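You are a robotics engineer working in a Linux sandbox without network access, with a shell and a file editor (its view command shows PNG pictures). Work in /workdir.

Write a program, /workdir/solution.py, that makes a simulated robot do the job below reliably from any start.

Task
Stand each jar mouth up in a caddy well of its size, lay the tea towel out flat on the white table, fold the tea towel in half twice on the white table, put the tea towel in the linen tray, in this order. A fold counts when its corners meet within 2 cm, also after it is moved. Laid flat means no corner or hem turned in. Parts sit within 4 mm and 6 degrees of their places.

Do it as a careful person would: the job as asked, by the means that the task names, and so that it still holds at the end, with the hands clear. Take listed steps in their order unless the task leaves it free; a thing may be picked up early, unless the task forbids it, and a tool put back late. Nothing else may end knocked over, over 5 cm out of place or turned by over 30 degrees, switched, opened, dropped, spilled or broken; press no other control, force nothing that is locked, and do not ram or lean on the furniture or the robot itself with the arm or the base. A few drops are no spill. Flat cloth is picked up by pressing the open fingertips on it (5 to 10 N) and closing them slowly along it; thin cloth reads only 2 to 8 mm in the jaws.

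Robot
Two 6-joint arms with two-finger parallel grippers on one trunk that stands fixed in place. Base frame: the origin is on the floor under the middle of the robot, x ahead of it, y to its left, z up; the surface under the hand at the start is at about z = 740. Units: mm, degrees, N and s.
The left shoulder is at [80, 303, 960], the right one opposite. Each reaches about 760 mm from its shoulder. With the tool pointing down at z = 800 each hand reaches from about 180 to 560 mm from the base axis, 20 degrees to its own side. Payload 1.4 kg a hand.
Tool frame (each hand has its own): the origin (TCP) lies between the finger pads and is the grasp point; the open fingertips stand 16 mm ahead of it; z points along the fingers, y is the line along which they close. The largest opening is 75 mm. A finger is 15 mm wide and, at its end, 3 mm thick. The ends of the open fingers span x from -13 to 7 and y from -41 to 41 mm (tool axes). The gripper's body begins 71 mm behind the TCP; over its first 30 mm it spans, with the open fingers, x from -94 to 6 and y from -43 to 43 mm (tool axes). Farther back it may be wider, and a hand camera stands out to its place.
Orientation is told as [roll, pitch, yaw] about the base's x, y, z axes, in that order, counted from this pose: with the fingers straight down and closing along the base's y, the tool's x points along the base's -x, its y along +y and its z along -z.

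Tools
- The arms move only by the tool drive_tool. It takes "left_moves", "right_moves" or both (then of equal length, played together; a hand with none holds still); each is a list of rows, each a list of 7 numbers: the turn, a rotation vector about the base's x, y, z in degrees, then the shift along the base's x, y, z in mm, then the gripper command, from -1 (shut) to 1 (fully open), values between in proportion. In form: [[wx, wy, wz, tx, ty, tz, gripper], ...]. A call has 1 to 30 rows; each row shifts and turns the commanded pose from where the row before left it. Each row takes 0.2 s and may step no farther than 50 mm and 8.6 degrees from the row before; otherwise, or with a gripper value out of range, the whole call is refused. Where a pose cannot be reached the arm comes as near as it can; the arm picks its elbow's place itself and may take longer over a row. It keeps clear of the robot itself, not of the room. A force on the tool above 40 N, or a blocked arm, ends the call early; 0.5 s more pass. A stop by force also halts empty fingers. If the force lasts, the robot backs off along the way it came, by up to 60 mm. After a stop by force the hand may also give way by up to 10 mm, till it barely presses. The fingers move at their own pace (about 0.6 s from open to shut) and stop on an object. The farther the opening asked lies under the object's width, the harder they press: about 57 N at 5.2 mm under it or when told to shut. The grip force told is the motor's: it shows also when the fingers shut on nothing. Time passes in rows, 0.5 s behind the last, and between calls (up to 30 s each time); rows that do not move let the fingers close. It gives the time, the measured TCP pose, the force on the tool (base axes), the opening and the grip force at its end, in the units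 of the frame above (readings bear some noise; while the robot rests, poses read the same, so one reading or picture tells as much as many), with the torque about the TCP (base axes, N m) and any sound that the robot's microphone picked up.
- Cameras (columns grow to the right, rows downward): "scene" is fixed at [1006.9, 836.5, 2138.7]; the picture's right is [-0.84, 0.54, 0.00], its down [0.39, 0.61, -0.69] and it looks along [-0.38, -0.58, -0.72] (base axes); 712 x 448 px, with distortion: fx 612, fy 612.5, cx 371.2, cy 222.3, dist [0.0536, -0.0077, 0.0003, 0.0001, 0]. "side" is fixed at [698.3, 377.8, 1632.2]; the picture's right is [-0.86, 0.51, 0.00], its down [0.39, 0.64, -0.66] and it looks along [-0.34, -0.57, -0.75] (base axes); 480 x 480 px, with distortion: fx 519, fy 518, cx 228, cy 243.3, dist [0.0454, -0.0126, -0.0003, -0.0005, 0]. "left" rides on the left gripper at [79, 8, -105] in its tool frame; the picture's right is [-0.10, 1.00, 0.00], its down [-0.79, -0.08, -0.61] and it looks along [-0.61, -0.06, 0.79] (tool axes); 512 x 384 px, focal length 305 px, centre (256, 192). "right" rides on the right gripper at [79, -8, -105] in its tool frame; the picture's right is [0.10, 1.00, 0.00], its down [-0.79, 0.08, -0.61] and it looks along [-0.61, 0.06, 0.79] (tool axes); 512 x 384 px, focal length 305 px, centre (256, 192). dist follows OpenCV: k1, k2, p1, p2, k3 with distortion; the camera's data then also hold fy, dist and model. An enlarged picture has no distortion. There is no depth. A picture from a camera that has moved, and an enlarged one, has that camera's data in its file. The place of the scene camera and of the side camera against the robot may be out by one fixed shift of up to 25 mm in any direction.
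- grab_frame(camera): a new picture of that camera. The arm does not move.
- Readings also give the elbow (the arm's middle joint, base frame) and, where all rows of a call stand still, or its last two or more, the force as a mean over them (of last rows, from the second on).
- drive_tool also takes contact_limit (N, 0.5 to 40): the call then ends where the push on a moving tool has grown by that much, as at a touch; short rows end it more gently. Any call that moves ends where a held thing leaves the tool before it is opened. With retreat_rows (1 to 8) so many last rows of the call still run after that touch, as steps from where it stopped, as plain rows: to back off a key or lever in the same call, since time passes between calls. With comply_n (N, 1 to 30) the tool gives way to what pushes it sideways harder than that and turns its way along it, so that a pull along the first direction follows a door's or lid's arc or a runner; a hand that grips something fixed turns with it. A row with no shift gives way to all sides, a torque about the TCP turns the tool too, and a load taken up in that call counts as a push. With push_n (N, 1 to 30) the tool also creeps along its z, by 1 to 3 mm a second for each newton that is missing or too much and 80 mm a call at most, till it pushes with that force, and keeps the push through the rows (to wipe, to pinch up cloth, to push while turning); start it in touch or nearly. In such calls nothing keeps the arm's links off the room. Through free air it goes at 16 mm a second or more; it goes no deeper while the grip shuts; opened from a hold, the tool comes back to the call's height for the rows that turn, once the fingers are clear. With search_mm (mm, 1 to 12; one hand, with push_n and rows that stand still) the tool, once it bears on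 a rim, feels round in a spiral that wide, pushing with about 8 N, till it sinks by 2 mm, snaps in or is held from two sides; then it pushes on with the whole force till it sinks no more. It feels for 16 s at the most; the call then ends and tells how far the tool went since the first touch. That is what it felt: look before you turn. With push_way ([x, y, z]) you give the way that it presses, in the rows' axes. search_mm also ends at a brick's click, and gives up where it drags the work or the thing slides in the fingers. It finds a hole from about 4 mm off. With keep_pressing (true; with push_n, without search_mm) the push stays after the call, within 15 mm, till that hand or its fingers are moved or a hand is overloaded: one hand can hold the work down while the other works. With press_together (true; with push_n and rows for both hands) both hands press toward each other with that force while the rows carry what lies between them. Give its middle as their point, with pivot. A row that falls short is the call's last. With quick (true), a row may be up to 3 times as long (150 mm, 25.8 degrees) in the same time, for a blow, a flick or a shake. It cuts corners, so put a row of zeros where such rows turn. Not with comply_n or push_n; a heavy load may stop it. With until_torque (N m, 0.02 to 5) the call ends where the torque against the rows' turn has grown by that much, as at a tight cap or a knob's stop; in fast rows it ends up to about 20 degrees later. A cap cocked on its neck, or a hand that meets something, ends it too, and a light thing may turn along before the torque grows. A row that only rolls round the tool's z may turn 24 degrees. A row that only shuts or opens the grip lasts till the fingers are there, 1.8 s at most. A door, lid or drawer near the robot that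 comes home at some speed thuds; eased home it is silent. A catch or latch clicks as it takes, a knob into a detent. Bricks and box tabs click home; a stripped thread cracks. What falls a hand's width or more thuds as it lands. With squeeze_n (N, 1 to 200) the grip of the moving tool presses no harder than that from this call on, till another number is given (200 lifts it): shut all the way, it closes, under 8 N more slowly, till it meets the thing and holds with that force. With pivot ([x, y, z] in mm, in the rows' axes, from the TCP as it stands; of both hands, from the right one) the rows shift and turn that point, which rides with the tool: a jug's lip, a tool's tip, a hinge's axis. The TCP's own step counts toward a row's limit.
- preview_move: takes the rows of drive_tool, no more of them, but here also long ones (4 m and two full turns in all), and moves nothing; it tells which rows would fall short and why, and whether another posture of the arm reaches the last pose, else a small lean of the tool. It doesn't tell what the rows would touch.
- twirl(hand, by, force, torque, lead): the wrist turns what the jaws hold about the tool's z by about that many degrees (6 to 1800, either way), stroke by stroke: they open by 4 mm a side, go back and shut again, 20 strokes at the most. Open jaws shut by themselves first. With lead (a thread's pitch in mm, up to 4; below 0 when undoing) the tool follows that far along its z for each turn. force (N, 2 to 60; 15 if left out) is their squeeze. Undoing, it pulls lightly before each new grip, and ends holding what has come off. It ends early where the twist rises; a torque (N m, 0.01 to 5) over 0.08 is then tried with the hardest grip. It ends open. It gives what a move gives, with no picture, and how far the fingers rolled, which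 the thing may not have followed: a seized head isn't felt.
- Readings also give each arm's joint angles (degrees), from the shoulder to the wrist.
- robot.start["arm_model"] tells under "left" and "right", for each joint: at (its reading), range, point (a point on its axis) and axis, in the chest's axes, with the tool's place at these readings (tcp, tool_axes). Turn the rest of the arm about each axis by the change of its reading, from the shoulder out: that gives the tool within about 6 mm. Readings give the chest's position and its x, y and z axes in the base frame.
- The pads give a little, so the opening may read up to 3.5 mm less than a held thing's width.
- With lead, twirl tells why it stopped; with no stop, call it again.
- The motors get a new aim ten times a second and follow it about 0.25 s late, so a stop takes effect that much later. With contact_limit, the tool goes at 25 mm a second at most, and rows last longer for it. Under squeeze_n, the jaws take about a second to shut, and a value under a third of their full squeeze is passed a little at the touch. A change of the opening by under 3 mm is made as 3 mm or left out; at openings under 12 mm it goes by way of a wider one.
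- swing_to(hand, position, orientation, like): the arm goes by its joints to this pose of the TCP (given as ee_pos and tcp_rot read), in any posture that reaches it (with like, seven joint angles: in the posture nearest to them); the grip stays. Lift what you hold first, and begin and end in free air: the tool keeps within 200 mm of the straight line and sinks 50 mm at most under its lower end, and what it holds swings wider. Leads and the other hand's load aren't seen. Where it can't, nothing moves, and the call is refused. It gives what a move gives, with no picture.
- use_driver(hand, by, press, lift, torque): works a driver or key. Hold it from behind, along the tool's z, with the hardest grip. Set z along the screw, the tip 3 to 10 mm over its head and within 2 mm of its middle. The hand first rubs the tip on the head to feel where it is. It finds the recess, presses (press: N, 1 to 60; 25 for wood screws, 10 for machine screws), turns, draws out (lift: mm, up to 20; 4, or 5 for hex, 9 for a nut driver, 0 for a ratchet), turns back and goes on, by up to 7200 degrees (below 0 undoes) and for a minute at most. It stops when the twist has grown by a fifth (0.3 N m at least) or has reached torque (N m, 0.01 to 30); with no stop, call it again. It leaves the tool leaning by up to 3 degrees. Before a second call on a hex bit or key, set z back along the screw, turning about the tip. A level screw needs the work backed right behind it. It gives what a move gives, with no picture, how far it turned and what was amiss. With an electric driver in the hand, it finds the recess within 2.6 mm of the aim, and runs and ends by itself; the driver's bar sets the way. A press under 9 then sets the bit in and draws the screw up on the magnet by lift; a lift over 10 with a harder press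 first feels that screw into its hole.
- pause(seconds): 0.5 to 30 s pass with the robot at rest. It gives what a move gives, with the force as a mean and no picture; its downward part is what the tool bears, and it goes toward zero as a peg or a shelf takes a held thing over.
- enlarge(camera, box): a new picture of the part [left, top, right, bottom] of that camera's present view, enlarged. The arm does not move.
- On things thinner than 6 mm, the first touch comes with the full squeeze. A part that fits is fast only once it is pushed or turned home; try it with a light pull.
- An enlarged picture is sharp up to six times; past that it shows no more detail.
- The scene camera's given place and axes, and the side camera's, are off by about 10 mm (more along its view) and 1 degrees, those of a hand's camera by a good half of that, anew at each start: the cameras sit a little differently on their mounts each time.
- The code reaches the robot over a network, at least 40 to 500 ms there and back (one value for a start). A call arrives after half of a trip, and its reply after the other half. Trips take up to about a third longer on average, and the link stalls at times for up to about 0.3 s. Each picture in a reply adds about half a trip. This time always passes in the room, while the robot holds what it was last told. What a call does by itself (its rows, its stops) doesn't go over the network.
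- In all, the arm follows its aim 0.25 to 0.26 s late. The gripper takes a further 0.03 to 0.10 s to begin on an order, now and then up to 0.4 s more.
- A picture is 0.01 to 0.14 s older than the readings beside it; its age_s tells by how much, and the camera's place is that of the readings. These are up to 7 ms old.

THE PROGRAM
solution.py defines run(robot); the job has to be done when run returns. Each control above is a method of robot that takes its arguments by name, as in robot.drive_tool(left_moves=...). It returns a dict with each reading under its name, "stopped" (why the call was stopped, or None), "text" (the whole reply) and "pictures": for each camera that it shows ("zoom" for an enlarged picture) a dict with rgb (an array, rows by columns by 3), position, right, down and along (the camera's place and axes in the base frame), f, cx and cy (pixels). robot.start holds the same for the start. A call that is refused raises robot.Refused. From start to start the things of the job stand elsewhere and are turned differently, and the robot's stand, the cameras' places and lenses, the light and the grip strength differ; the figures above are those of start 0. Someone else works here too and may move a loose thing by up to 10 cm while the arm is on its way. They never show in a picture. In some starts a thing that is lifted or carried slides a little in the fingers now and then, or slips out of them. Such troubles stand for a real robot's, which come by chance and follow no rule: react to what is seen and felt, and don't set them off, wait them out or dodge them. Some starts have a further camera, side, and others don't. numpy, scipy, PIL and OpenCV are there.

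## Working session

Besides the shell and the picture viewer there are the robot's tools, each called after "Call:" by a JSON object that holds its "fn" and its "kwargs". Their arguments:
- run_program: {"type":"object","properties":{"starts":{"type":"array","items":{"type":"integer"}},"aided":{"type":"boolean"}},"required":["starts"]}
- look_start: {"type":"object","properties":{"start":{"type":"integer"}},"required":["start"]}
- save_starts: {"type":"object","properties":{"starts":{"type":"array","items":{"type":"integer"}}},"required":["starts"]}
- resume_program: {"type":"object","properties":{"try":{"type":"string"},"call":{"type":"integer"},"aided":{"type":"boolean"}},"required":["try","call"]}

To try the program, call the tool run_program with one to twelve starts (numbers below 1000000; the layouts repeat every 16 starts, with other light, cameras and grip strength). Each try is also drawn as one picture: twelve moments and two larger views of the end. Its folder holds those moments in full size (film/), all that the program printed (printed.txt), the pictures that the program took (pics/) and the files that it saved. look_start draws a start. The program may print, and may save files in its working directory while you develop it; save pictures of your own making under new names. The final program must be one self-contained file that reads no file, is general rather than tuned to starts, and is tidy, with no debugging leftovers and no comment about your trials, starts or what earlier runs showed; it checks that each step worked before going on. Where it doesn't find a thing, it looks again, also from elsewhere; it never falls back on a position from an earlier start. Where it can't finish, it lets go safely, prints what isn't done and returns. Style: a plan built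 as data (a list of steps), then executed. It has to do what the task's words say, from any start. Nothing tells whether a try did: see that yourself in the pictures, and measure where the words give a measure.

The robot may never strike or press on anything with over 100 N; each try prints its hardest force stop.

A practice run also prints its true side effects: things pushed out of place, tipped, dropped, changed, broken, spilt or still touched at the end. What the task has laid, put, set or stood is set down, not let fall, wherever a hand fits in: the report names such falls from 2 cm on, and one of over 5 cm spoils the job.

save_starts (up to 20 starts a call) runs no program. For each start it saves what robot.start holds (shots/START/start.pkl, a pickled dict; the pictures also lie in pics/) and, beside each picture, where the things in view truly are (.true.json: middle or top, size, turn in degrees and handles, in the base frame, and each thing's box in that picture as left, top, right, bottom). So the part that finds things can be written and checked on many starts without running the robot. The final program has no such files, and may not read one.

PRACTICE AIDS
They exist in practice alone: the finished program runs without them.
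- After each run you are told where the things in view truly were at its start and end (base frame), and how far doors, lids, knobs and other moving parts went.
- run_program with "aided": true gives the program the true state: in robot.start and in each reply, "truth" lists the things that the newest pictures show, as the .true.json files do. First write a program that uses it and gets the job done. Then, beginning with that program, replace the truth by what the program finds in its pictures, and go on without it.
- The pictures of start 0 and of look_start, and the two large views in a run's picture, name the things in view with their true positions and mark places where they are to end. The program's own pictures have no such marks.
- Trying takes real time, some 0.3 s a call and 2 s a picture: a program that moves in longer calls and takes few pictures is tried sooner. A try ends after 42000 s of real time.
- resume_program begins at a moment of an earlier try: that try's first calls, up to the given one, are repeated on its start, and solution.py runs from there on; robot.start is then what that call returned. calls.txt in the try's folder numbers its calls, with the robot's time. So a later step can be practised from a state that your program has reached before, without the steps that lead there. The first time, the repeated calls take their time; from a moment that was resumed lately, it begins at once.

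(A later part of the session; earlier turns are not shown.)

```bash
cd /workdir; cat > dev/t119.py <<'E'
import sys; sys.path.insert(0,'/workdir/dev')
from t117 import *
import inspect
D=[]
def feats(S,inset):
  for q in S:
    for e in q:
        v=e['v']; inner,_=Patch(np.array([inset[0]+14,inset[1]+14,0.]),H,e['pale'],(44,44),26).fitted(v,20); F=[]
        for st in square([-CHECK,0,CHECK]).reshape(-1,2):
            f,m=replace(inner.shifted(st),spot=(20,20),half=19).fitted(v,6); g,M=replace(f,spot=(34,34),half=33).fitted(v,4)
            F.append([*f.corner[:2],m,M,norm(f.own(v.points)).min(),norm(f.corner[:2]-e['true'])<16])
        D.append((e['s'],e['n'],inset[0]>0,np.array(F)))
feats(load(110),(16,12))
exec(inspect.getsource(load).replace("if 'HAUL Doubling' in l: on=True; S.append([]); first=True","if 'STEP fold the tea towel in half\\n' in l: on=True; first=True").replace("if 'STEP FAILED' in l:","if 'STEP FAILED' in l or 'HAUL Doubling' in l:").replace("S[-1].append(","S.append([]); S[-1].append("))
feats(load(110),(0,0)); pickle.dump(D,open('/tmp/D.pk','wb'))
F=np.array([d[3] for d in D]); Q=np.array([d[2] for d in D]); ok=F[...,5].max(1)>0; print(len(F),ok.sum()); R=[]
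def sc(a,t1,b,t2,c,o,ins):
    x=F[...,:2]+10-Q[:,None,None]*ins*np.array([26,12])
    return (x**2).sum(-1)/c+a*np.maximum(t1-F[...,2],0)+b*np.maximum(t2-F[...,3],0)+np.maximum(F[...,4]-5,0)/o
for p in itertools.product((0,5,10),(.78,),(10,20,30,45),(.8,.84,.88,.92),(300,500,800),(1,1.5,3),(0,.5,1)):
    s=sc(*p); P=np.exp(-s); P/=P.sum(1,keepdims=True); R.append(((F[np.arange(len(F)),s.argmin(1),5]<1)[ok].sum(),-np.log((P*F[...,5]).sum(1)[ok]).sum().round(1),p))
for r in sorted(R,key=lambda r:r[1])[:8]+sorted(R)[:4]+sorted([r for r in R if r[2][-1]==1 and r[2][0]==0],key=lambda r:r[1])[:4]: print(r,[D[i][:2] for i in np.where((F[np.arange(len(F)),sc(*r[2]).argmin(1),5]<1)&ok)[0]])
E
python3 dev/t119.py | sed 's/np.[a-z0-9]*//g'; cat > dev/t120.py <<'E'
import sys; sys.path.insert(0,'/workdir/dev')
from t97 import *
for p,m,f in (('110_start129/t667.pk',[403,34],-81),('110_start130/t514.pk',[385,47],-108),('110_start133/t569.pk',[395,45],-72),('110_start143/t598.pk',[275,-110],-73),('110_start137/t636.pk',[335,70],-104)):
    st=load(p); o=T(m,f*DEG,75,95,2); print(p,[(round(x.cost,1),round(x.make(st,*x.pulls).cost,1)) for x in towings(st,o) if x.pulls[0].arm.name=='right'],st.room.tray.place)
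E
python3 dev/t120.py
```

```text
139 139
((12), (43.5), (0, 0.78, 20, 0.92, 500, 3, 0.5)) [('134', 440), ('134', 536), ('134', 556), ('134', 573), ('134', 592), ('136', 430), ('138', 605), ('138', 643), ('138', 777), ('138', 796), ('142', 538), ('138', 447)]
((13), (44.7), (5, 0.78, 20, 0.92, 500, 3, 0.5)) [('132', 518), ('134', 440), ('134', 536), ('134', 556), ('134', 573), ('134', 592), ('136', 430), ('138', 643), ('138', 777), ('138', 796), ('142', 538), ('138', 447), ('138', 467)]
((13), (45.3), (0, 0.78, 20, 0.92, 500, 1.5, 0.5)) [('134', 440), ('134', 536), ('134', 556), ('134', 573), ('134', 592), ('136', 430), ('138', 605), ('138', 643), ('138', 777), ('138', 796), ('142', 538), ('132', 442), ('138', 447)]
((10), (45.6), (0, 0.78, 20, 0.92, 500, 3, 1)) [('134', 536), ('134', 556), ('134', 573), ('134', 592), ('136', 430), ('138', 605), ('138', 643), ('138', 777), ('138', 796), ('138', 447)]
((11), (46.6), (0, 0.78, 20, 0.88, 500, 3, 1)) [('132', 518), ('134', 536), ('134', 556), ('134', 573), ('134', 592), ('136', 430), ('138', 605), ('138', 643), ('138', 777), ('138', 796), ('138', 447)]
((12), (46.8), (0, 0.78, 10, 0.92, 500, 3, 1)) [('134', 421), ('134', 440), ('134', 462), ('134', 536), ('134', 556), ('134', 573), ('134', 592), ('136', 430), ('138', 605), ('138', 777), ('138', 796), ('138', 447)]
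((14), (46.8), (5, 0.78, 20, 0.92, 500, 1.5, 0.5)) [('132', 518), ('134', 440), ('134', 536), ('134', 556), ('134', 573), ('134', 592), ('136', 430), ('138', 643), ('138', 777), ('138', 796), ('142', 538), ('132', 442), ('138', 447), ('138', 467)]
((13), (47.2), (5, 0.78, 10, 0.92, 500, 3, 1)) [('132', 518), ('134', 421), ('134', 440), ('134', 462), ('134', 536), ('134', 556), ('134', 573), ('134', 592), ('136', 430), ('138', 605), ('138', 777), ('138', 796), ('138', 447)]
((9), (80.3), (0, 0.78, 45, 0.92, 500, 3, 0)) [('136', 430), ('138', 624), ('138', 643), ('138', 777), ('138', 796), ('138', 447), ('138', 467), ('138', 490), ('138', 513)]
((10), (45.6), (0, 0.78, 20, 0.92, 500, 3, 1)) [('134', 536), ('134', 556), ('134', 573), ('134', 592), ('136', 430), ('138', 605), ('138', 643), ('138', 777), ('138', 796), ('138', 447)]
((10), (47.9), (0, 0.78, 30, 0.92, 300, 1.5, 1)) [('134', 536), ('134', 556), ('134', 573), ('134', 592), ('136', 430), ('138', 605), ('138', 643), ('138', 777), ('138', 796), ('138', 447)]
((10), (49.5), (0, 0.78, 30, 0.92, 300, 3, 1)) [('134', 536), ('134', 556), ('134', 573), ('134', 592), ('136', 430), ('138', 605), ('138', 643), ('138', 777), ('138', 796), ('138', 447)]
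((10), (45.6), (0, 0.78, 20, 0.92, 500, 3, 1)) [('134', 536), ('134', 556), ('134', 573), ('134', 592), ('136', 430), ('138', 605), ('138', 643), ('138', 777), ('138', 796), ('138', 447)]
((11), (46.6), (0, 0.78, 20, 0.88, 500, 3, 1)) [('132', 518), ('134', 536), ('134', 556), ('134', 573), ('134', 592), ('136', 430), ('138', 605), ('138', 643), ('138', 777), ('138', 796), ('138', 447)]
((12), (46.8), (0, 0.78, 10, 0.92, 500, 3, 1)) [('134', 421), ('134', 440), ('134', 462), ('134', 536), ('134', 556), ('134', 573), ('134', 592), ('136', 430), ('138', 605), ('138', 777), ('138', 796), ('138', 447)]
((10), (47.9), (0, 0.78, 30, 0.92, 300, 1.5, 1)) [('134', 536), ('134', 556), ('134', 573), ('134', 592), ('136', 430), ('138', 605), ('138', 643), ('138', 777), ('138', 796), ('138', 447)]
110_start129/t667.pk [(1.3, 23.8), (5.4, 7.1), (9.9, 3.2)] [ 438.7 -335.2    0. ]
110_start130/t514.pk [(1.9, 23.2), (6.4, 6.8), (10.9, 3.2)] [ 396. -354.    0.]
110_start133/t569.pk [(2.1, 24.4), (5.6, 8.3), (9.1, 3.7)] [ 381.5 -469.5    0. ]
110_start143/t598.pk [(1.7, 25.2), (5.4, 8.4), (9.4, 4.3)] [ 293.1 -457.2    0. ]
110_start137/t636.pk [(2.8, 25.0), (7.0, 8.7), (11.0, 5.5)] [ 327.3 -366.8    0. ]
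```

```bash
cd /workdir; cp dev/old/src_1130/62_jar_move.py src/; cat > /tmp/e.py <<'E'
import sys; sys.path.insert(0,'/workdir/dev')
from ed import *
f='70_towel_see.py'
between(f,'    def doubt','    def ledges','''    def doubt(self, patch):
        """How unlikely it is that the uppermost layer ends at a square of the check."""
        astray, off_cloth = norm(self.patch.own(patch.corner) + 10 - self.inset), norm(patch.own(self.points)).min()
        _, match = replace(patch, spot=(34, 34), half=33).fitted(self.view, 4)
        return astray ** 2 / 500 + 20 * max(0.92 - match, 0) + max(off_cloth - 5, 0) / 2.5

    @cached_property
    def top_layer(self):
        """The corner of the uppermost layer, whose check is found well inside and followed outward from there."""
        inner, _ = replace(self.patch.shifted(self.inset + 14), spot=(44, 44)).fitted(self.view, 20)
        squares = [replace(inner.shifted(steps), spot=(20, 20), half=19).fitted(self.view, 6)[0]
                   for steps in square([-CHECK, 0, CHECK]).reshape(-1, 2)]
        return replace(min(squares, key=self.doubt), spot=self.patch.spot, half=self.patch.half).fitted(self.view, 4)[0]

''')
f='74_towel_steps.py'
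sub(f,('{76: 0, 66: 4, 54: 8}','{70: 0, 58: 12}'),
 ('HEAP, TRUE_CORNER, ALIGNED, WIDEST_LEDGE, NOTCHED = 0.62, 9.5, 9.5, 18.0, 20.0','HEAP, TRUE_CORNER, NOTCHED = 0.62, 9.5, 20.0'),
 ('''how ragged it may be, the widest
    ledge that will do and by how much its top layer tends to fall short."""''','''how ragged it may be, the ledge
    that is left alone, the widest one that will do, and by how much its top layer tends to fall short."""'''),
 ('    ledge: float = 18.0\n','    aligned: float = 9.5\n    widest_ledge: float = 18.0\n'),
 ('ledge=14, inset','aligned=6, widest_ledge=16, inset'),
 ('widest.width - WIDEST_LEDGE','widest.width - shape.widest_ledge'),('widest.width > ALIGNED','widest.width > shape.aligned'))
f='62_jar_move.py'
sub(f,('CADDY_TOP + 14','CADDY_TOP + 28'),
('''    def sight_in_hand(self, foot, axes, shift, turn):
        if not self.is_held:
            raise Trouble(f"the fingers do not hold the {self.kind.name} jar")
''','''    def check_hold(self):
        if not self.is_held:
            raise Trouble(f"the fingers do not hold the {self.kind.name} jar")

    def sight_in_hand(self, foot, axes, shift, turn):
        self.check_hold()
'''),
('''    def run(self):
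        self.pick()
        try:
''','''    def give_up(self):
        """Stands the jar on the table if it is still in the fingers, be it only by its neck."""
        hangs_by_neck, axis = 5.5 <= 2 * self.kind.radius - self.arm.width < 12, self.axes_in_tool[:, 2]
        if hangs_by_neck:
            self.foot_in_tool = self.foot_in_tool - axis * (self.kind.height + 4 + self.foot_in_tool @ axis)
        if self.is_held or hangs_by_neck:
            self.set_down(self.refuge(), self.plan.place_yaw)
        else:
            self.jar.foot = at_height(self.foot, TABLE_Z)

    def run(self):
        self.pick()
        try:
            self.move(self.arm.shift_tip(self.arm.joints, (CARRY_Z - self.foot[2]) * UP), rest=2)
            self.check_hold()
'''),
('''            if self.foot_in_tool is not None and self.is_held:
                self.set_down(self.refuge(), self.plan.place_yaw)
            elif self.foot_in_tool is not None:
                self.jar.foot = at_height(self.foot, TABLE_Z)
''','''            if self.foot_in_tool is not None:
                self.give_up()
'''))
E
python3 /tmp/e.py; grep -n -A4 "def shift_tip\|def reach_tip" src/10*; grep -n -A8 "def watch_work" dev/kit3.py | cut -c1-200; sed -n 68,86p dev/kit3.py | cut -c1-220; for s in 129 130 132 133 134 135 136 137 138 142 143; do echo -n "$s: "; grep -E "STEP (DONE|FAILED)" runs/110_start$s/out.txt | sed -E 's/^\[[0-9]+ [0-9]+s r([0-9]+).*STEP (DONE|FAILED) (.{12}).*/\1:\2 \3|/' | tr '\n' ' ' | sed 's/DONE //g'; echo; done; python3 dev/seq.py 110 | cut -c1-600
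```

```text
133:    def reach_tip(self, tip, tool):
134-        """Joint angles that bring the point between the fingertips to `tip`."""
135-        return self.inverse(tip - tool @ FINGERTIP, tool)
136-
137:    def shift_tip(self, q, shift):
138-        """Postures like q with the fingertips shifted; the hand leans over where the joints would run out."""
139-        leans = np.outer(np.arange(0, 40, 2), [1, -1]).reshape(-1, *[1] * q.ndim) * DEG
140-        postures = self.reach_tip(self.tip_at(q) + shift, self.forward(q + leans * np.eye(6)[3])[1])
141-        slack = np.minimum(self.slack(postures), np.minimum(self.slack(q), 0) - DEG)
44:def watch_work(st,filming=True):
45-    """logging around the real code"""
46-    def seen(tw,*a,**k):
47-        tw.tag='t%03d'%SPY.n; c=towel_truth(st,SPY) if SPY.truth else None; draw_towel(st,tw,tw.tag+'.png',c); st.last_towel=tw
48-        r=tw.tag,'area %.2f seen %.2f rag %.0f'%(tw.openness,tw.share_seen,tw.raggedness),'sides',side_lengths(tw.corners).round()
49-        if SPY.truth: r+=('true',gaps(c),(c[:,2]-740).round(),'err',norm(tw.corners[:,None,:2]-c[:,:2]).min(0).round(),SPY.known['tea towel'].get('lies_open'))
50-        lite=Towel.__new__(Towel); lite.__dict__.update({k:v for k,v in tw.__dict__.items() if k in('outline','openness','points','middle','footprint','corners')}); lite.stored_hems=tw.hems(); st.l
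51-        save(st,tw.tag)
52-        return r
        return 'tip z%.0f'%(arm.tip[2]-740)+''.join(' | %d %d %d'%tuple(x) for x in p.round())
    trace('lift',lambda r,h,a,n:(shot(h,'lift',[h.arms[0].name+'!']),grips(h),frame(h,h.arms[0]))[1:] if isinstance(h,Doubling) else ...,Haul)
    trace('ramp',lambda r,h,a,o:(shot(h,'ramp',[h.arms[0].name+'!']),a.width,frame(h,h.arms[0]))[1:] if isinstance(h,Hooking) else ...,Haul)
    trace('clamp',lambda r,h,a,*n:(shot(h,'clamp',[a.name+'!']),grips(h),frame(h,a))[1:],Haul)
    trace('stretch',lambda r,h,a,b:('span %.0f'%h.span(b),'top %.0f'%(h.arms[0].tip_at(h.paths[h.arms[0]][b])[2]-740),'planned %.0f'%norm(np.subtract(*[p.track[-1] for p in h.pulls.values()])),grips(h)),Spreading)
    trace('carry',lambda r,h:(miss(h,h.arms,-2),grips(h),*state(st)),Haul)
    def wrap_run(C):
        old=C.run
        def run(h,towel):
            say('HAUL',show_haul(h))
            if getattr(towel,'tag',0) and C is not Hooking: draw_towel(st,towel,towel.tag+'.png',towel_truth(st,SPY) if SPY.truth else None,h)
            try: old(h,towel)
            except Trouble as e: say('haul TROUBLE',e); raise
            shot(h,'free',[h.arms[1].name+'!'] if C is Hooking else ['scene'])
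            if SPY.truth:
                way=unit(at_height(h.pulls[h.arms[-1]].sweep,0.)+1e-6); c=towel_truth(st,SPY); say('done',*state(st),grips(h) if C is Hooking else '',('local',local(c,way)) if np.ptp(c,axis=0).max()<80 else '')
        C.run=run
    for C in (Haul,Slide,Nudge,Towing,Hooking,Doubling): wrap_run(C)
    def drawn(K,top,label):
129: 107:find the thi| 304:stand the ja| 1429:lay the tea | 1720:fold the tea| 2406:fold the tea| 2518:put the tea | 2518:FAILED its corners | 
130: 110:find the thi| 301:stand the ja| 992:lay the tea | 1165:fold the tea| 1778:fold the tea| 2223:put the tea | 2223:have the tea| 2226:take the han| 
132: 110:find the thi| 298:stand the ja| 1484:lay the tea | 1714:fold the tea| 2284:FAILED the corners | 3263:lay the tea | 3517:fold the tea| 
133: 112:find the thi| 294:stand the ja| 1159:lay the tea | 1385:fold the tea| 2063:fold the tea| 2274:put the tea | 2274:have the tea| 2278:take the han| 
134: 105:find the thi| 303:stand the ja| 822:lay the tea | 995:fold the tea| 1617:fold the tea| 1994:FAILED the corners | 2446:lay the tea | 2634:fold the tea| 2935:fold the tea| 3133:FAILED the corners | 
135: 99:find the thi| 279:stand the ja| 949:lay the tea | 1107:fold the tea| 1683:fold the tea| 2047:put the tea | 2047:have the tea| 2050:take the han| 
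136: 104:find the thi| 276:stand the ja| 1120:lay the tea | 1269:fold the tea| 1618:FAILED the corners | 2240:lay the tea | 2373:fold the tea| 2863:fold the tea| 3178:put the tea | 3178:have the tea| 3180:take the han| 
137: 109:find the thi| 282:stand the ja| 602:lay the tea | 761:FAILED the corners | 989:lay the tea | 1224:fold the tea| 2103:fold the tea| 2384:FAILED the corners | 2714:lay the tea | 2825:fold the tea| 3091:FAILED the corners | 
138: 111:find the thi| 336:stand the ja| 1987:lay the tea | 2309:fold the tea| 2958:fold the tea| 3230:put the tea | 3230:FAILED its corners | 
142: 118:find the thi| 336:stand the ja| 1301:lay the tea | 1396:FAILED the corners | 1738:lay the tea | 1900:fold the tea| 2408:FAILED the corners | 3272:lay the tea | 3452:fold the tea| 
143: 112:find the thi| 295:stand the ja| 1573:lay the tea | 1837:fold the tea| 2337:fold the tea| 2476:put the tea | 2476:have the tea| 2478:take the han| 
129: [stan@302] .21 St.49 Sc.90 Sc.98 Sc1.01 Sc!.97 Sc.99 [lay@936] sl.97 Hm.49(9,15) [fold@1109] sl.48(9,15) D.24{53} n.23{41} n.22{33} n.23{28} n.22{26} n.21{22} n.21{23} [fold@1556] sl.24{23} T.24{31} [put@1680] 
    FAIL@1680  [697 1689s r2522 c271]
130: [stan@324] .19 St.78 Sc.91 Sc.94 Sc.98 [lay@694] Hm.50(7,10) [fold@799] sl.48(7,8) D.25{54} n.23{41} n.24{29} n.23{24} n.24{24} [fold@1160] sl.23{25} sl.23{24} T.21{33} n.21{31} n.21{29} n.20{26} [put@1474] [have@1474]  [604 1481s r2226 c195]
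132: [stan@305] .20 St.34 Sc.78 Sc.89 Sc.96 Sc.98 Sc1.01 Sc1.00 [lay@954] sl.99 Hm.49(12,24) [fold@1116] sl.46(10,24) D.25{73} n.24{54} n.24{42} n.24{29} n.23{31} 
    FAIL@1470 St.25(28,41) Sc.34(22,58) St!.38(14,42) Sc.37 Sc.46 Sc.98 Sc.99 [lay@2168] Hm.49(10,14) n.49(10,11) n.49(10,11) n.48(7,11) [fold@2419]  [939 2419s r3527 c417]
133: [stan@295] .18 St.58 Sc.74 Sc.80 Sc.78 Sc1.00 [lay@760] sl1.00 Hm.50(7,14) [fold@911] sl.48(5,14) D.26{48} n.26{31} n.24{28} n.23{28} n.23{23} n.23{21} [fold@1311] sl.23{21} T.25{14} [put@1446] [have@1446]  [601 1452s r2278 c214]
134: [stan@316] .22 St.51 Sc.99 Sc.98 [lay@614] Hm.51(8,9) [fold@710] sl.49(8,9) D.26{51} n.27{49} n.26{51} [fold@1037] sl.27{61} sl.27{59} T.28{54} n.27{51} n.26{51} n.27{51} 
    FAIL@1330 Ht1.26 Sc.70 Sc1.02 [lay@1595] sl1.00 Hm.51(14,15) [fold@1759] sl.49(14,15) D.26{55} [fold@1970] sl.27{54} T.28{44} n.28{36} n.28{36} 
    FAIL@2157 Ht1.18{58} St.33 St.45  [973 2406s r3612 c453]
135: [stan@273] .16 St.42 Sc.57 St.84 Sc1.00 [lay@625] Hm.51(9,12) [fold@718] sl.47(9,9) D.26{63} n.26{44} n.25{33} n.25{28} n.25{24} [fold@1045] sl.24{28} T.24{35} n.23{29} n.22{27} n.22{29} n.21{27} [put@1304] [have@1304]  [586 1310s r2050 c176]
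136: [stan@278] .21 St.20 St.33 Sc.40 Sc.92 Sc1.01 [lay@719] Hm.51(7,22) [fold@816] sl.48(5,18) D.25(24,46) 
    FAIL@1011 Sc.29 St.52 Sc.94 Sc1.00 [lay@1344] Hm.50(6,11) [fold@1445] sl.48(3,11) D.25{62} n.26{41} n.25{29} n.23{21} n.24{19} n.22{20} [fold@1861] sl.24{21} T.25{37} n.24{31} n.23{31} n.22{28} n.23{25} [put@2152] [have@2152]  [900 2156s r3180 c330]
137: [stan@303] .20 Sc.71 Sc.99 [lay@509] sl.95 
    FAIL@570 Sc.99 [lay@720] Hm.50(15,22) n.49(14,16) [fold@874] sl.46(15,16) D.28{53} n.28{50} n.27{42} n.27{39} n.25{36} n.26{32} n.25{33} n.25{31} n.25{39} [fold@1415] sl.25{36} T.29{39} n.27{40} n.27{42} 
    FAIL@1631 St.65 Sc.95 [lay@1851] Hm.49(10,30) [fold@1949] sl.47(11,28) D.29 
    FAIL@2145 Sc.30(24,40) St.60 St.71  [959 2391s r3517 c413]
138: [stan@360] .19 St.35 Sc.53 Sc.68 Sc.75 Sc.81 Sc.80 Sc.76 Sc.92 Sc.98 [lay@1217] Hm.49(23,33) n.48(23,25) n.47(23,25) n.47(24,26) [fold@1494] sl.49(31,34) D.19{88} n.19{86} n.21{86} n.21{88} n.20{89} n.22{89} n.23(28,29) [fold@2045] sl.23(22,26) sl.21(12,23) T.22{81} n.22{79} [put@2290] 
    FAIL@2290  [799 2300s r3235 c307]
140: 
    FAIL@1437  [648 1444s r1399 c143]
142: [stan@358] .21 St.44 Sc.82 Sc.85 Sc.99 Sc1.00 [lay@867] sl.93 
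    FAIL@931 Sc.96 Sc.97 [lay@1181] Hm.49(9,19) [fold@1283] sl.46(9,18) D.26{45} n.26{33} n.25{28} 
    FAIL@1578 St.21(21,60) St.48 St.72 Sc.85 Sc.78 Sc.98 [lay@2162] Hm.49(18,22) n.50(11,12) [fold@2322] sl.49(14,14)  [823 2374s r3513 c401]
143: [stan@312] .20 St.27 St.38 Sc.85 Sc.87 Sc.99 Sc.98 Sc1.01 [lay@985] sl.99 Hm.51(7,9) [fold@1147] sl.45(7,14) D.23{34} n.23{31} n.22{25} n.21{25} [fold@1460] sl.22{26} T.21{27} [put@1593] [have@1593]  [628 1598s r2478 c253]
```

```bash
cd /workdir; ls src; cat dev/x_full.py; wc -l src/*; ps aux --sort=-%cpu | head -5
```

```text
00_head.py
10_arm.py
20_rig.py
30_view.py
35_calib.py
40_find.py
42_jars_see.py
43_close.py
45_room.py
50_station.py
55_survey.py
60_jar_plan.py
62_jar_move.py
70_towel_see.py
72_towel_haul.py
74_towel_steps.py
80_plan.py
TIME_CAP=3500; TIME_LIMIT=3300.
class Enough(Exception): pass
def instrument(robot,st):
    if robot.truth: trace_jars(robot,st)
    watch_work(st,'folds')
    old=TowelWork.haul
    def haul(self,choices):
        if time.time()-SPY.t0>TIME_CAP: raise Enough()
        return old(self,choices)
    TowelWork.haul=haul
    trace('better_places',lambda r,*a:[(round(c),m[:2].round(),round(bearing(ax[:,0])/DEG)) for c,m,ax in r] or ...)
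    trace('has_moved',lambda r,*a:r or ...,Towel)
    trace('align',lambda r,w,*a:round(w.offset),TowelWork)
    trace('will_do',lambda r,w,f,e:(r,f[:9],round(e),round(w.leeway)),TowelWork)
    trace('clamp',lambda r,h,*n:state(st),Haul)
    trace('refitted',lambda r,h,p,l:round(r.track[TOP+1,2]-p.track[TOP+1,2]),Spreading)
def experiment(robot):
    plain=make_plan
    def traced_plan(st):
        instrument(robot,st); plan=plain(st)
        for k,step in enumerate(plan):
            def action(f=step.action,step=step,k=k):
                say('STEP',step.aim)
                try: f()
                except Trouble as e: say('STEP FAILED',e); raise
                except Enough: raise
                except Exception: print(traceback.format_exc()); raise
                say('STEP DONE',step.aim,*(state(st) if k>1 else ())); save(st,'step%d'%k)
            step.action=action
        return plan
    globals()['make_plan']=traced_plan
    try: real_run(robot)
    except Enough: say('ENOUGH')
   111 src/00_head.py
   196 src/10_arm.py
   145 src/20_rig.py
   144 src/30_view.py
   250 src/35_calib.py
   162 src/40_find.py
   145 src/42_jars_see.py
    99 src/43_close.py
    85 src/45_room.py
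   160 src/50_station.py
   178 src/55_survey.py
   119 src/60_jar_plan.py
   265 src/62_jar_move.py
   362 src/70_towel_see.py
   449 src/72_towel_haul.py
   537 src/74_towel_steps.py
    42 src/80_plan.py
  3449 total
USER       PID %CPU %MEM    VSZ   RSS TTY      STAT START   TIME COMMAND
root         1  1.3  0.3  65860 13432 ?        S<Ll 11:17   1:05 /process_api --firecracker-init --addr 0.0.0.0:2024 --max-ws-buffer-size 32768 --block-local-connections --log-vsock-port 5002 --control-vsock-port 5001 --listen-vsock-port 2024 --tcp-readiness-only --auth-required
root       407  1.1  0.0      0     0 ?        I    11:17   0:56 [kdamond.0]
root        43  0.0  0.0      0     0 ?        SN   11:17   0:03 [khugepaged]
```

```bash
cd /workdir; grep -n "nudge\|Nudge" src/* | head -50
```

```text
src/20_rig.py:111:        """Nudges sticking joints till a point on each tool is that near to where it should be."""
src/35_calib.py:180:        arm, nudge = camera.arm, 1e-4
src/35_calib.py:187:            arm.mount_error[i] += nudge
src/35_calib.py:188:            slopes[:, i] = (predicted() - now) / nudge
src/35_calib.py:189:            arm.mount_error[i] -= nudge
src/72_towel_haul.py:416:class Nudge(Haul):
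src/74_towel_steps.py:274:def nudges(station, ledge, layers):
src/74_towel_steps.py:280:    return [Option(reach_cost(station.room, arm, spot), [pull(arm)], Nudge) for arm in station.arms]
src/74_towel_steps.py:464:        station.room.towel = towel.footprint if isinstance(haul, Nudge) else laid
src/74_towel_steps.py:480:        """Nudges the top layer of the folded towel till it covers those under it, as long as that helps."""
src/74_towel_steps.py:489:            options = nudges(station, widest, 2 ** shape.creases)
```

```bash
cd /workdir; cat src/72_towel_haul.py
```

```text
# ------------------------------------------------------------------------------- hauling the towel

HOVER, NEAR, LOOSE_HOLD = 70.0, 20.0, 20.0
HAND_ANGLES = [np.arange(-75, 76, 15) * DEG, np.arange(-70, 91, 10) * DEG, np.arange(-60, 61, 15) * DEG]
SUBSTEPS, TOP = 6, 4


@dataclass
class Pinch:
    """How the fingers take up cloth and put it down.

    They come down this far open, with their middle `lead` outward of the point at which they meet,
    which lies `depth` inside the cloth. They press with `force`, the outer finger lower by the angle
    `cant`, and stay open by `bulk` at least when they have caught enough. `strictness` tells how much
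    the direction in which they close matters, `firmness` how much their slant does and `within` how
    much the place does. They draw the cloth over the table by `drag` and let go at the height `drop`,
    opening as far as at first or to `parting`.
    """
    opening: float
    lead: float
    strictness: float
    within: float
    drop: float
    depth: float = 35.0
    drag: float = 70.0
    force: float = 4.0
    bulk: float = 1.4
    cant: float = 0.0
    firmness: float = 1.0
    parting: float | None = None


CORNER_PINCH = Pinch(opening=54, lead=27, strictness=3, within=6, drop=28, cant=2.5 * DEG)
TOP_LAYER_PINCH = Pinch(opening=42, lead=0, strictness=3, within=4, drop=25)
MIDDLE_PINCH = Pinch(opening=48, lead=0, strictness=6, within=2.5, drop=13, drag=120, force=7)
PEEL = Pinch(opening=64, lead=32, strictness=6, within=3, drop=18, force=6, bulk=1, cant=3.2 * DEG, firmness=5)
CREASE_PINCH = Pinch(opening=72, lead=0, strictness=12, within=2.5, drop=10, drag=140, force=8, cant=-3 * DEG)
HOOK = Pinch(opening=46, lead=0, strictness=12, within=1.5, drop=14, depth=28, force=2, cant=58 * DEG, firmness=15, parting=14)
RESTING_TOUCH = Pinch(opening=14, lead=0, strictness=0.1, within=15, drop=0, force=2)
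WIDE_TOUCH = Pinch(opening=70, lead=0, strictness=30, within=8, drop=0, force=5, firmness=30)
NUDGE = Pinch(opening=44, lead=0, strictness=40, within=2.5, drop=0, force=12, firmness=30, parting=20)
SCOOP = replace(HOOK, opening=40, lead=40, within=5, drop=16, depth=34, parting=22)


@dataclass
class Pull:
    """What one hand does with the towel.

    The fingers meet at the first point of the track, let go at its last point and then move on by
    `sweep`. `outward` is the heading of the line of the fingers that is wanted at each point, and
    `flips` are the ways round that the hand may be. By `mark` its camera checks the first point.
    """
    arm: Arm
    kind: Pinch
    track: np.ndarray
    outward: np.ndarray
    sweep: np.ndarray
    mark: Patch | None = None
    flips: tuple = (0.0, np.pi)
    tilt: np.ndarray | float = 0.0
    roll: np.ndarray | float = 0.0

    def attitude(self, outward, tilt, roll, flip, twist, lean, cant):
        wanted = turn_about(2, outward + np.pi / 2 + twist) @ turn_about(0, self.kind.cant + tilt) @ turn_about(2, flip + roll)
        return wanted @ turn_about(0, cant) @ attitude(0, lean)


def cheapest_sequence(costs, axes, weight):
    """The cheapest way through one grid of costs after the other; steps cost their square.

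    It never moves along the first axis. Returns the cost and the values of the axes on the way.
    """
    totals = [costs[0]]
    for cost in costs[1:]:
        total = totals[-1]
        for index, axis in enumerate(axes[1:], 1):
            steps = weight * (axis[:, None] - axis) ** 2
            total = np.moveaxis((np.moveaxis(total, index, -1)[..., None] + steps).min(axis=-2), -1, index)
        totals.append(total + cost)
    grid = np.stack(np.meshgrid(*axes, indexing="ij"), axis=-1).reshape(-1, len(axes))
    way = [grid[totals[-1].argmin()]]
    for total in totals[-2::-1]:
        steps = np.where(grid[:, 0] == way[0][0], weight * norm(grid - way[0]) ** 2, np.inf)
        way.insert(0, grid[(total.ravel() + steps).argmin()])
    return totals[-1].min(), np.array(way)


class Haul:
    """One or two hands pinch the towel, take it along their tracks and let go of it.

    A hand's path has a station every SUBSTEPS: over the first point of its track, at each point,
    at the end of the sweep and over that.
    """

    def __init__(self, station, *pulls):
        self.station, self.rig, self.room = station, station.rig, station.room
        self.pulls, self.arms = {pull.arm: pull for pull in pulls}, [pull.arm for pull in pulls]
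        self.paths, self.cost, costs = {}, np.inf, {}
        if len(pulls) == 2 and self.room.free_space(np.linspace(*(pull.track[TOP:] for pull in pulls), 15)).min() < 5:
            return
        for pull in pulls * len(pulls):
            costs[pull.arm], self.paths[pull.arm] = self.steer(pull)
            self.cost = sum(costs.values())
            if self.cost > 1e3 or len(self.paths) == len(pulls) and self.mutual_gap > 20:
                return
        self.cost += 1e3 * (self.mutual_gap < 8)

    def gap(self, arm, joints, other, index):
        return gap_between(arm, joints, other, self.paths[other][index], [self.pulls[a].kind.opening for a in (arm, other)])

    @property
    def mutual_gap(self):
        arm, other = self.arms[0], self.arms[-1]
        return np.inf if arm is other else self.gap(arm, self.paths[arm], other, slice(None)).min()

    def steer(self, pull):
        """The cost and the joint path of the best attitudes of a hand along its track."""
        arm, other, kind = pull.arm, self.rig.other(pull.arm), pull.kind
        spot, beyond = pull.track[0] + kind.lead * heading(pull.outward[0]), pull.track[-1] + pull.sweep
        tips = np.vstack([spot + HOVER * UP, spot, pull.track[1:], beyond, beyond + HOVER * UP])
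        wanted = np.pad(np.column_stack(np.broadcast_arrays(pull.outward, pull.tilt, pull.roll)), ((1, 2), (0, 0)), mode="edge")
        axes, costs = [np.array(pull.flips), *HAND_ANGLES], []
        flip, twist, lean, cant = np.meshgrid(*axes, indexing="ij")
        for index, tip in enumerate(tips):
            joints = arm.reach_tip(tip, pull.attitude(*wanted[index], flip, twist, lean, cant))
            margin = 6 + 2 * arm.slack(joints) / DEG
            usable = (margin > 6) & ((index != 1) | (cant == 0))
            for opening in np.linspace(kind.opening, 0, 4 if index == 1 else 1):
                margin[usable] = np.minimum(margin[usable], self.room.clearance(arm, joints[usable], opening) - 4)
            usable &= margin > 0
            if not usable.any():
                return np.inf, None
            if other in self.paths:
                gaps = self.gap(arm, joints[usable], other, index * SUBSTEPS)
                margin[usable] = np.minimum(margin[usable], np.maximum(gaps - 14, (gaps - 14) / 6))
            posture = kind.strictness * twist ** 2 + kind.firmness * (cant ** 2 + 0.3 * lean ** 2)
            posture *= 3 if index in (1, len(tips) - 3) else 0.3
            costs.append(np.where(usable, 3 * np.exp(-np.maximum(margin, -20) / 7) + posture, 1e4))
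        cost, angles = cheapest_sequence(costs, axes, 2.0)
        stations = np.arange(len(tips)) * SUBSTEPS
        steps = resample(np.column_stack([tips, wanted, angles]), stations, np.arange(stations[-1] + 1))
        path = arm.reach_tip(steps[:, :3], pull.attitude(*steps[:, 3:].T))
        is_sound = (arm.slack(path).min() > -2.5 * DEG and abs(np.diff(path, axis=0)).max() < 20 * DEG
                    and self.room.clearance(arm, path, kind.opening).min() > 2)
        return cost + 1e3 * (not is_sound), path

    def posture(self, arm, station, shift=0.0):
        """An arm's posture at a station of its path, with the hand shifted."""
        return arm.shift_tip(self.paths[arm][station * SUBSTEPS - (station < 0)], shift)

    @property
    def turn(self):
        """The angle by which the haul turns the towel."""
        one, *others = self.pulls.values()
        headings = bearing(one.track - others[0].track) if others else one.outward
        return headings[-1] - headings[0]

    @property
    def lay(self):
        """The way in which the haul lays the towel down."""
        track = self.pulls[self.arms[-1]].track
        return unit(at_height(track[-1] - track[-3], 0.0))

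    def hover(self, arms):
        for arm in arms:
            arm.opening = self.pulls[arm].kind.opening
            self.station.travel(arm, self.paths[arm][0], rest=2)

    def sight(self, arm):
        """How far the cloth lies beside where a hand expects it, as far as its camera can tell."""
        mark = self.pulls[arm].mark
        if not mark:
            return np.zeros(3)
        view = self.station.look(self.station.cameras[arm.name])
        findings = [replace(mark, corner=mark.corner + rise * UP).locate(view) for rise in range(-9, 10, 3)]
        match, shift = max(findings, key=lambda finding: finding[0])
        return shift * (match > 0.6)

    def shift(self, arm, shift, first=0):
        self.paths[arm][first:] = arm.shift_tip(self.paths[arm][first:], shift)

    def approach(self, towel):
        station = self.station
        station.park(*[arm for arm in station.arms if arm not in self.arms] or self.arms[1:])
        self.hover(self.arms)
        if any(map(towel.has_moved, station.watch(surroundings(towel.outline, 60)))):
            raise Trouble("the tea towel has been moved")
        for arm in self.arms:
            self.shift(arm, self.sight(arm))

    def press(self, arms, force):
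        """Presses open fingertips on their spots; those that come down beside them try again."""
        shifts = {arm: np.zeros(3) for arm in arms}
        for attempt in range(4):
            self.rig.follow({arm: straight(arm, arm.joints, self.posture(arm, 1, shift + NEAR * UP))
                             for arm, shift in shifts.items()}, speed=0.4, rest=0)
            self.rig.follow({arm: [self.posture(arm, 1, shift - 3 * UP)] for arm, shift in shifts.items()},
                            speed=0.15, press=force, rest=2)
            misses = {arm: at_height(arm.tip - arm.tip_at(self.posture(arm, 1)), 0.0) for arm in shifts}
            shifts = {arm: shifts[arm] - 0.8 * miss for arm, miss in misses.items()
                      if norm(miss) > self.pulls[arm].kind.within + attempt}
            if not shifts:
                return

    def shut(self, aims, opening=0.0):
        """Closes jaws at some aims, going on when the gathering cloth is taken for a slip."""
        for _ in range(3):
            with suppress(Slip):
                self.rig.send({arm: [aim] * 2 for arm, aim in aims.items()}, [opening] * 2)
                return

    def clamp(self, arm, posture, share):
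        """Shuts a hand that lies on its side, lowering it by a share of its opening towards the lower finger."""
        across = arm.pose[1][:, 1]
        with suppress(Slip):
            self.rig.follow({arm: [arm.shift_tip(posture, -share * arm.opening * np.sign(across[2]) * across)]}, speed=0.15, opening=4.0)
        self.shut({arm: arm.aim})

    def check_hold(self, arm):
        if arm.width < self.pulls[arm].kind.bulk:
            raise Trouble("the finger does not get under the towel")

    def ramp(self, arm, opening):
        """Moves the jaws slowly, and the hand not at all."""
        with suppress(Slip):
            self.rig.send({arm: [arm.aim] * 4}, np.linspace(arm.opening, opening, 5)[1:])

    def lift(self, arms, height):
        with suppress(Slip):
            self.rig.follow({arm: [arm.shift_tip(arm.joints, height * UP)] for arm in arms}, rest=2)

    def gather(self, arms, kind):
        """Closes pressed fingers slowly along the cloth, keeping up the push."""
        aims = {}
        for arm in arms:
            tool = arm.pose[1]
            line = at_height(tool[:, 1], 0.0) * (tool[:, 1] @ heading(self.pulls[arm].outward[0]))
            canted = arm.reach_tip(arm.tip, tilted(0.6 * kind.cant * line) @ tool)
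            aims[arm] = arm.aim + np.outer(np.linspace(0.3, 1, 5), arm.shift_tip(canted, -kind.lead * line) - arm.joints)
        with suppress(Slip):
            self.rig.send(aims, np.linspace(kind.opening, LOOSE_HOLD, 5))
        for opening in (LOOSE_HOLD, 0.0):
            self.shut({arm: aim[-1] for arm, aim in aims.items()}, opening)

    def pinch(self, arms):
        """Takes up the cloth, trying again and harder where the fingers catch too little."""
        kind = self.pulls[arms[0]].kind
        for attempt in range(4):
            self.press(arms, kind.force + 1.5 * attempt)
            self.gather(arms, kind)
            self.lift(arms, 10)
            arms = [arm for arm in arms if arm.width < kind.bulk]
            if not arms:
                return
            self.rig.follow({arm: [self.posture(arm, 1, NEAR * UP)] for arm in arms}, speed=0.3)
            self.rig.set_jaws(dict.fromkeys(arms, kind.opening))
        raise Trouble("the fingers do not catch the towel")

    def advance(self, first, last, speed=0.6):
        """Follows a part of the paths; cloth that slips from one hand in the air is still laid down by the other."""
        parts = {arm: path[first:last + 1] for arm, path in self.paths.items()}
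        try:
            self.rig.follow(parts, speed, rest=2)
        except Slip:
            reached = first + sum(norm(part - arm.joints) for arm, part in parts.items()).argmin()
            if reached < 2.5 * SUBSTEPS:
                raise
            self.advance(reached, last, speed)

    def span(self, index):
        return norm(np.subtract(*(arm.tip_at(path[index]) for arm, path in self.paths.items())))

    def stretch(self, first, last):
        """Parts the hands along their paths till the cloth holds them back, and keeps them that far apart."""
        one, two = self.arms
        steps = int(np.clip(np.ceil((self.span(last) - self.span(first)) / 25), 1, last - first))
        for index in np.linspace(first, last, steps + 1)[1:].round().astype(int):
            self.advance(index, index, speed=0.3)
            if self.span(index) - norm(one.tip - two.tip) > 22:
                break
        inward = unit(two.tip - one.tip) * max(self.span(last) - norm(one.tip - two.tip), 0) / 2
        self.shift(one, inward, last)
        self.shift(two, -inward, last)

    def carry(self):
        first, top = 2 * SUBSTEPS, (TOP + 1) * SUBSTEPS
        if len(self.arms) == 2:
            self.advance(first, top)
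            first = top + SUBSTEPS
            self.stretch(top, first)
        self.advance(first, -2 * SUBSTEPS - 1)
        self.rig.settle({arm: self.posture(arm, -2) for arm in self.arms}, within=6, tries=1)

    def release(self, arms):
        self.rig.set_jaws({arm: self.pulls[arm].kind.parting or self.pulls[arm].kind.opening for arm in arms})
        self.rig.follow({arm: self.paths[arm][-2 * SUBSTEPS:] for arm in arms}, speed=0.35)

    def rise(self, arms):
        """Takes the fingertips straight up off the cloth."""
        with suppress(Slip):
            self.rig.follow({arm: arm.shift_tip(np.tile(arm.joints, (3, 1)), np.outer([15, 40, HOVER], UP)) for arm in arms}, speed=0.4)

    def run(self, towel):
        self.approach(towel)
        self.pinch(self.arms)
        self.carry()
        self.release(self.arms)


class Spreading(Haul):
    """How far the hands can part shows only in the air, so the lay is planned anew there."""

    def refitted(self, pull, last):
        """A pull along the hand's present path, but lower by as much as the towel hangs shorter than was planned.

        It does so from a long hem, and from fingers that have tipped it upward.
        """
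        arm, track, top, floor = pull.arm, pull.track.copy(), pull.track[TOP, 2], pull.track[-1, 2]
        at_first, now = arm.forward(self.paths[arm][[SUBSTEPS, last]])[1]
        shortfall = 55 * max((now @ at_first.T @ turn_about(2, -self.turn) @ -self.lay)[2], 0)
        if self.span(last) + 2 * pull.kind.depth > (TOWEL_WIDTH + TOWEL_LENGTH) / 2:
            shortfall += top - TABLE_Z - TOWEL_WIDTH
        track[TOP + 1:] = arm.tip_at(self.paths[arm][last:-2 * SUBSTEPS:SUBSTEPS])
        track[TOP + 1:, 2] -= (track[TOP + 1:, 2] - floor) * shortfall / (top - floor)
        return replace(pull, track=track)

    def stretch(self, first, last):
        parted = {arm: path.copy() for arm, path in self.paths.items()}
        super().stretch(first, last)
        anew = Haul(self.station, *(self.refitted(pull, last) for pull in self.pulls.values()))
        if anew.cost < 1e3 and all(abs(path[last] - arm.joints).max() < 60 * DEG for arm, path in anew.paths.items()):
            self.paths = anew.paths
        elif self.mutual_gap < 8:
            self.paths = parted
            self.rig.set_jaws({self.arms[0]: CORNER_PINCH.opening})


class Hooking(Haul):
    """The second hand lifts a corner of the towel, so that the first can put a finger under all layers,
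    run it along the edge and shut on it there."""

    def run(self, towel):
        hook, helper = self.arms
        self.approach(towel)
        self.pinch([helper])
        for first, last, speed in ((2, 3, 0.4), (3, 6, 0.2)):
            self.advance(first * SUBSTEPS, last * SUBSTEPS, speed)
            self.rig.settle({hook: self.posture(hook, last)}, within=HOOK.within, tries=3)
        self.clamp(hook, self.posture(hook, 6), 0.3)
        self.rig.follow({helper: self.paths[helper][6 * SUBSTEPS:-2 * SUBSTEPS]}, speed=0.3)
        self.rig.settle({helper: self.posture(helper, -2)}, within=3, tries=2)
        self.release([helper])
        self.check_hold(hook)


class Doubling(Haul):
    """Lifts the halved towel by its middle line. A pinch at its open side would shift the layers,
    so the first hand hooks it there; the second then pinches the crease."""

    def __init__(self, station, hook, pinch, hooking):
        super().__init__(station, hook, pinch)
        self.hooking, self.cost = hooking, self.cost + hooking.cost

    def gather(self, arms, kind):
        """The stiff crease is pushed up into an arch, and that is gripped clear of the table."""
        (arm,) = arms
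        self.ramp(arm, kind.opening / 2)
        raised = arm.shift_tip(arm.joints, 10 * UP)
        with suppress(Slip):
            self.rig.follow({arm: [(arm.joints + raised) / 2]})
            self.rig.settle({arm: raised}, within=3, tries=3)
        self.shut({arm: arm.aim})

    def run(self, towel):
        hook, helper = self.arms
        self.station.park(helper)
        self.hover([hook])
        self.hooking.shift(hook, self.sight(hook))
        self.hooking.run(towel)
        self.hover([helper])
        self.shift(helper, self.sight(helper))
        self.pinch([helper])
        self.carry()
        self.release([hook])
        self.release([helper])


class Towing(Haul):
    """One hand that lies on its side draws the folded towel by its second crease."""

    def run(self, towel):
        (arm,) = self.arms
        self.approach(towel)
        self.press([arm], SCOOP.force)
        inward = -heading(self.pulls[arm].outward[0])
        self.rig.follow({arm: [self.posture(arm, 1, way * inward) for way in (8, 16, 24)]}, speed=0.12, press=SCOOP.force, rest=2, sliding=True)
        self.clamp(arm, arm.shift_tip(arm.joints, 25 * inward), 0.45)
        self.check_hold(arm)
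        self.advance(2 * SUBSTEPS, -2 * SUBSTEPS - 1, speed=0.4)
        self.rig.settle({arm: self.posture(arm, -2)}, within=4, tries=2)
        self.release([arm])


class Slide(Haul):
    """Fingertips that rest on the towel move all its layers over the table together."""

    def run(self, towel):
        force = self.pulls[self.arms[0]].kind.force
        self.approach(towel)
        self.press(self.arms, force)
        self.rig.follow({arm: path[SUBSTEPS:-2 * SUBSTEPS] for arm, path in self.paths.items()},
                        speed=0.4, press=force, rest=2, sliding=True)
        self.rise(self.arms)


class Nudge(Haul):
    """One finger pins the layers that stick out, while the other draws the uppermost one towards it."""

    def run(self, towel):
        (arm,) = self.arms
        self.approach(towel)
        self.press([arm], NUDGE.force)
        self.ramp(arm, NUDGE.parting)
        self.rise([arm])


@dataclass
class Option:
    """A haul that is not worked out yet, with a rough cost."""
    cost: float
    pulls: list
    make: Callable = Haul

    def __lt__(self, other):
        return self.cost < other.cost


def best_haul(station, options, enough=5):
    """The best of the first few options that the arms can carry out."""
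    found = []
    for option in sorted(options):
        haul = option.make(station, *option.pulls)
        if haul.cost < 1e3:
            found.append((option.cost + haul.cost, haul))
        if len(found) == enough:
            break
    return min(found, key=lambda pair: pair[0], default=(0, None))[1]
```

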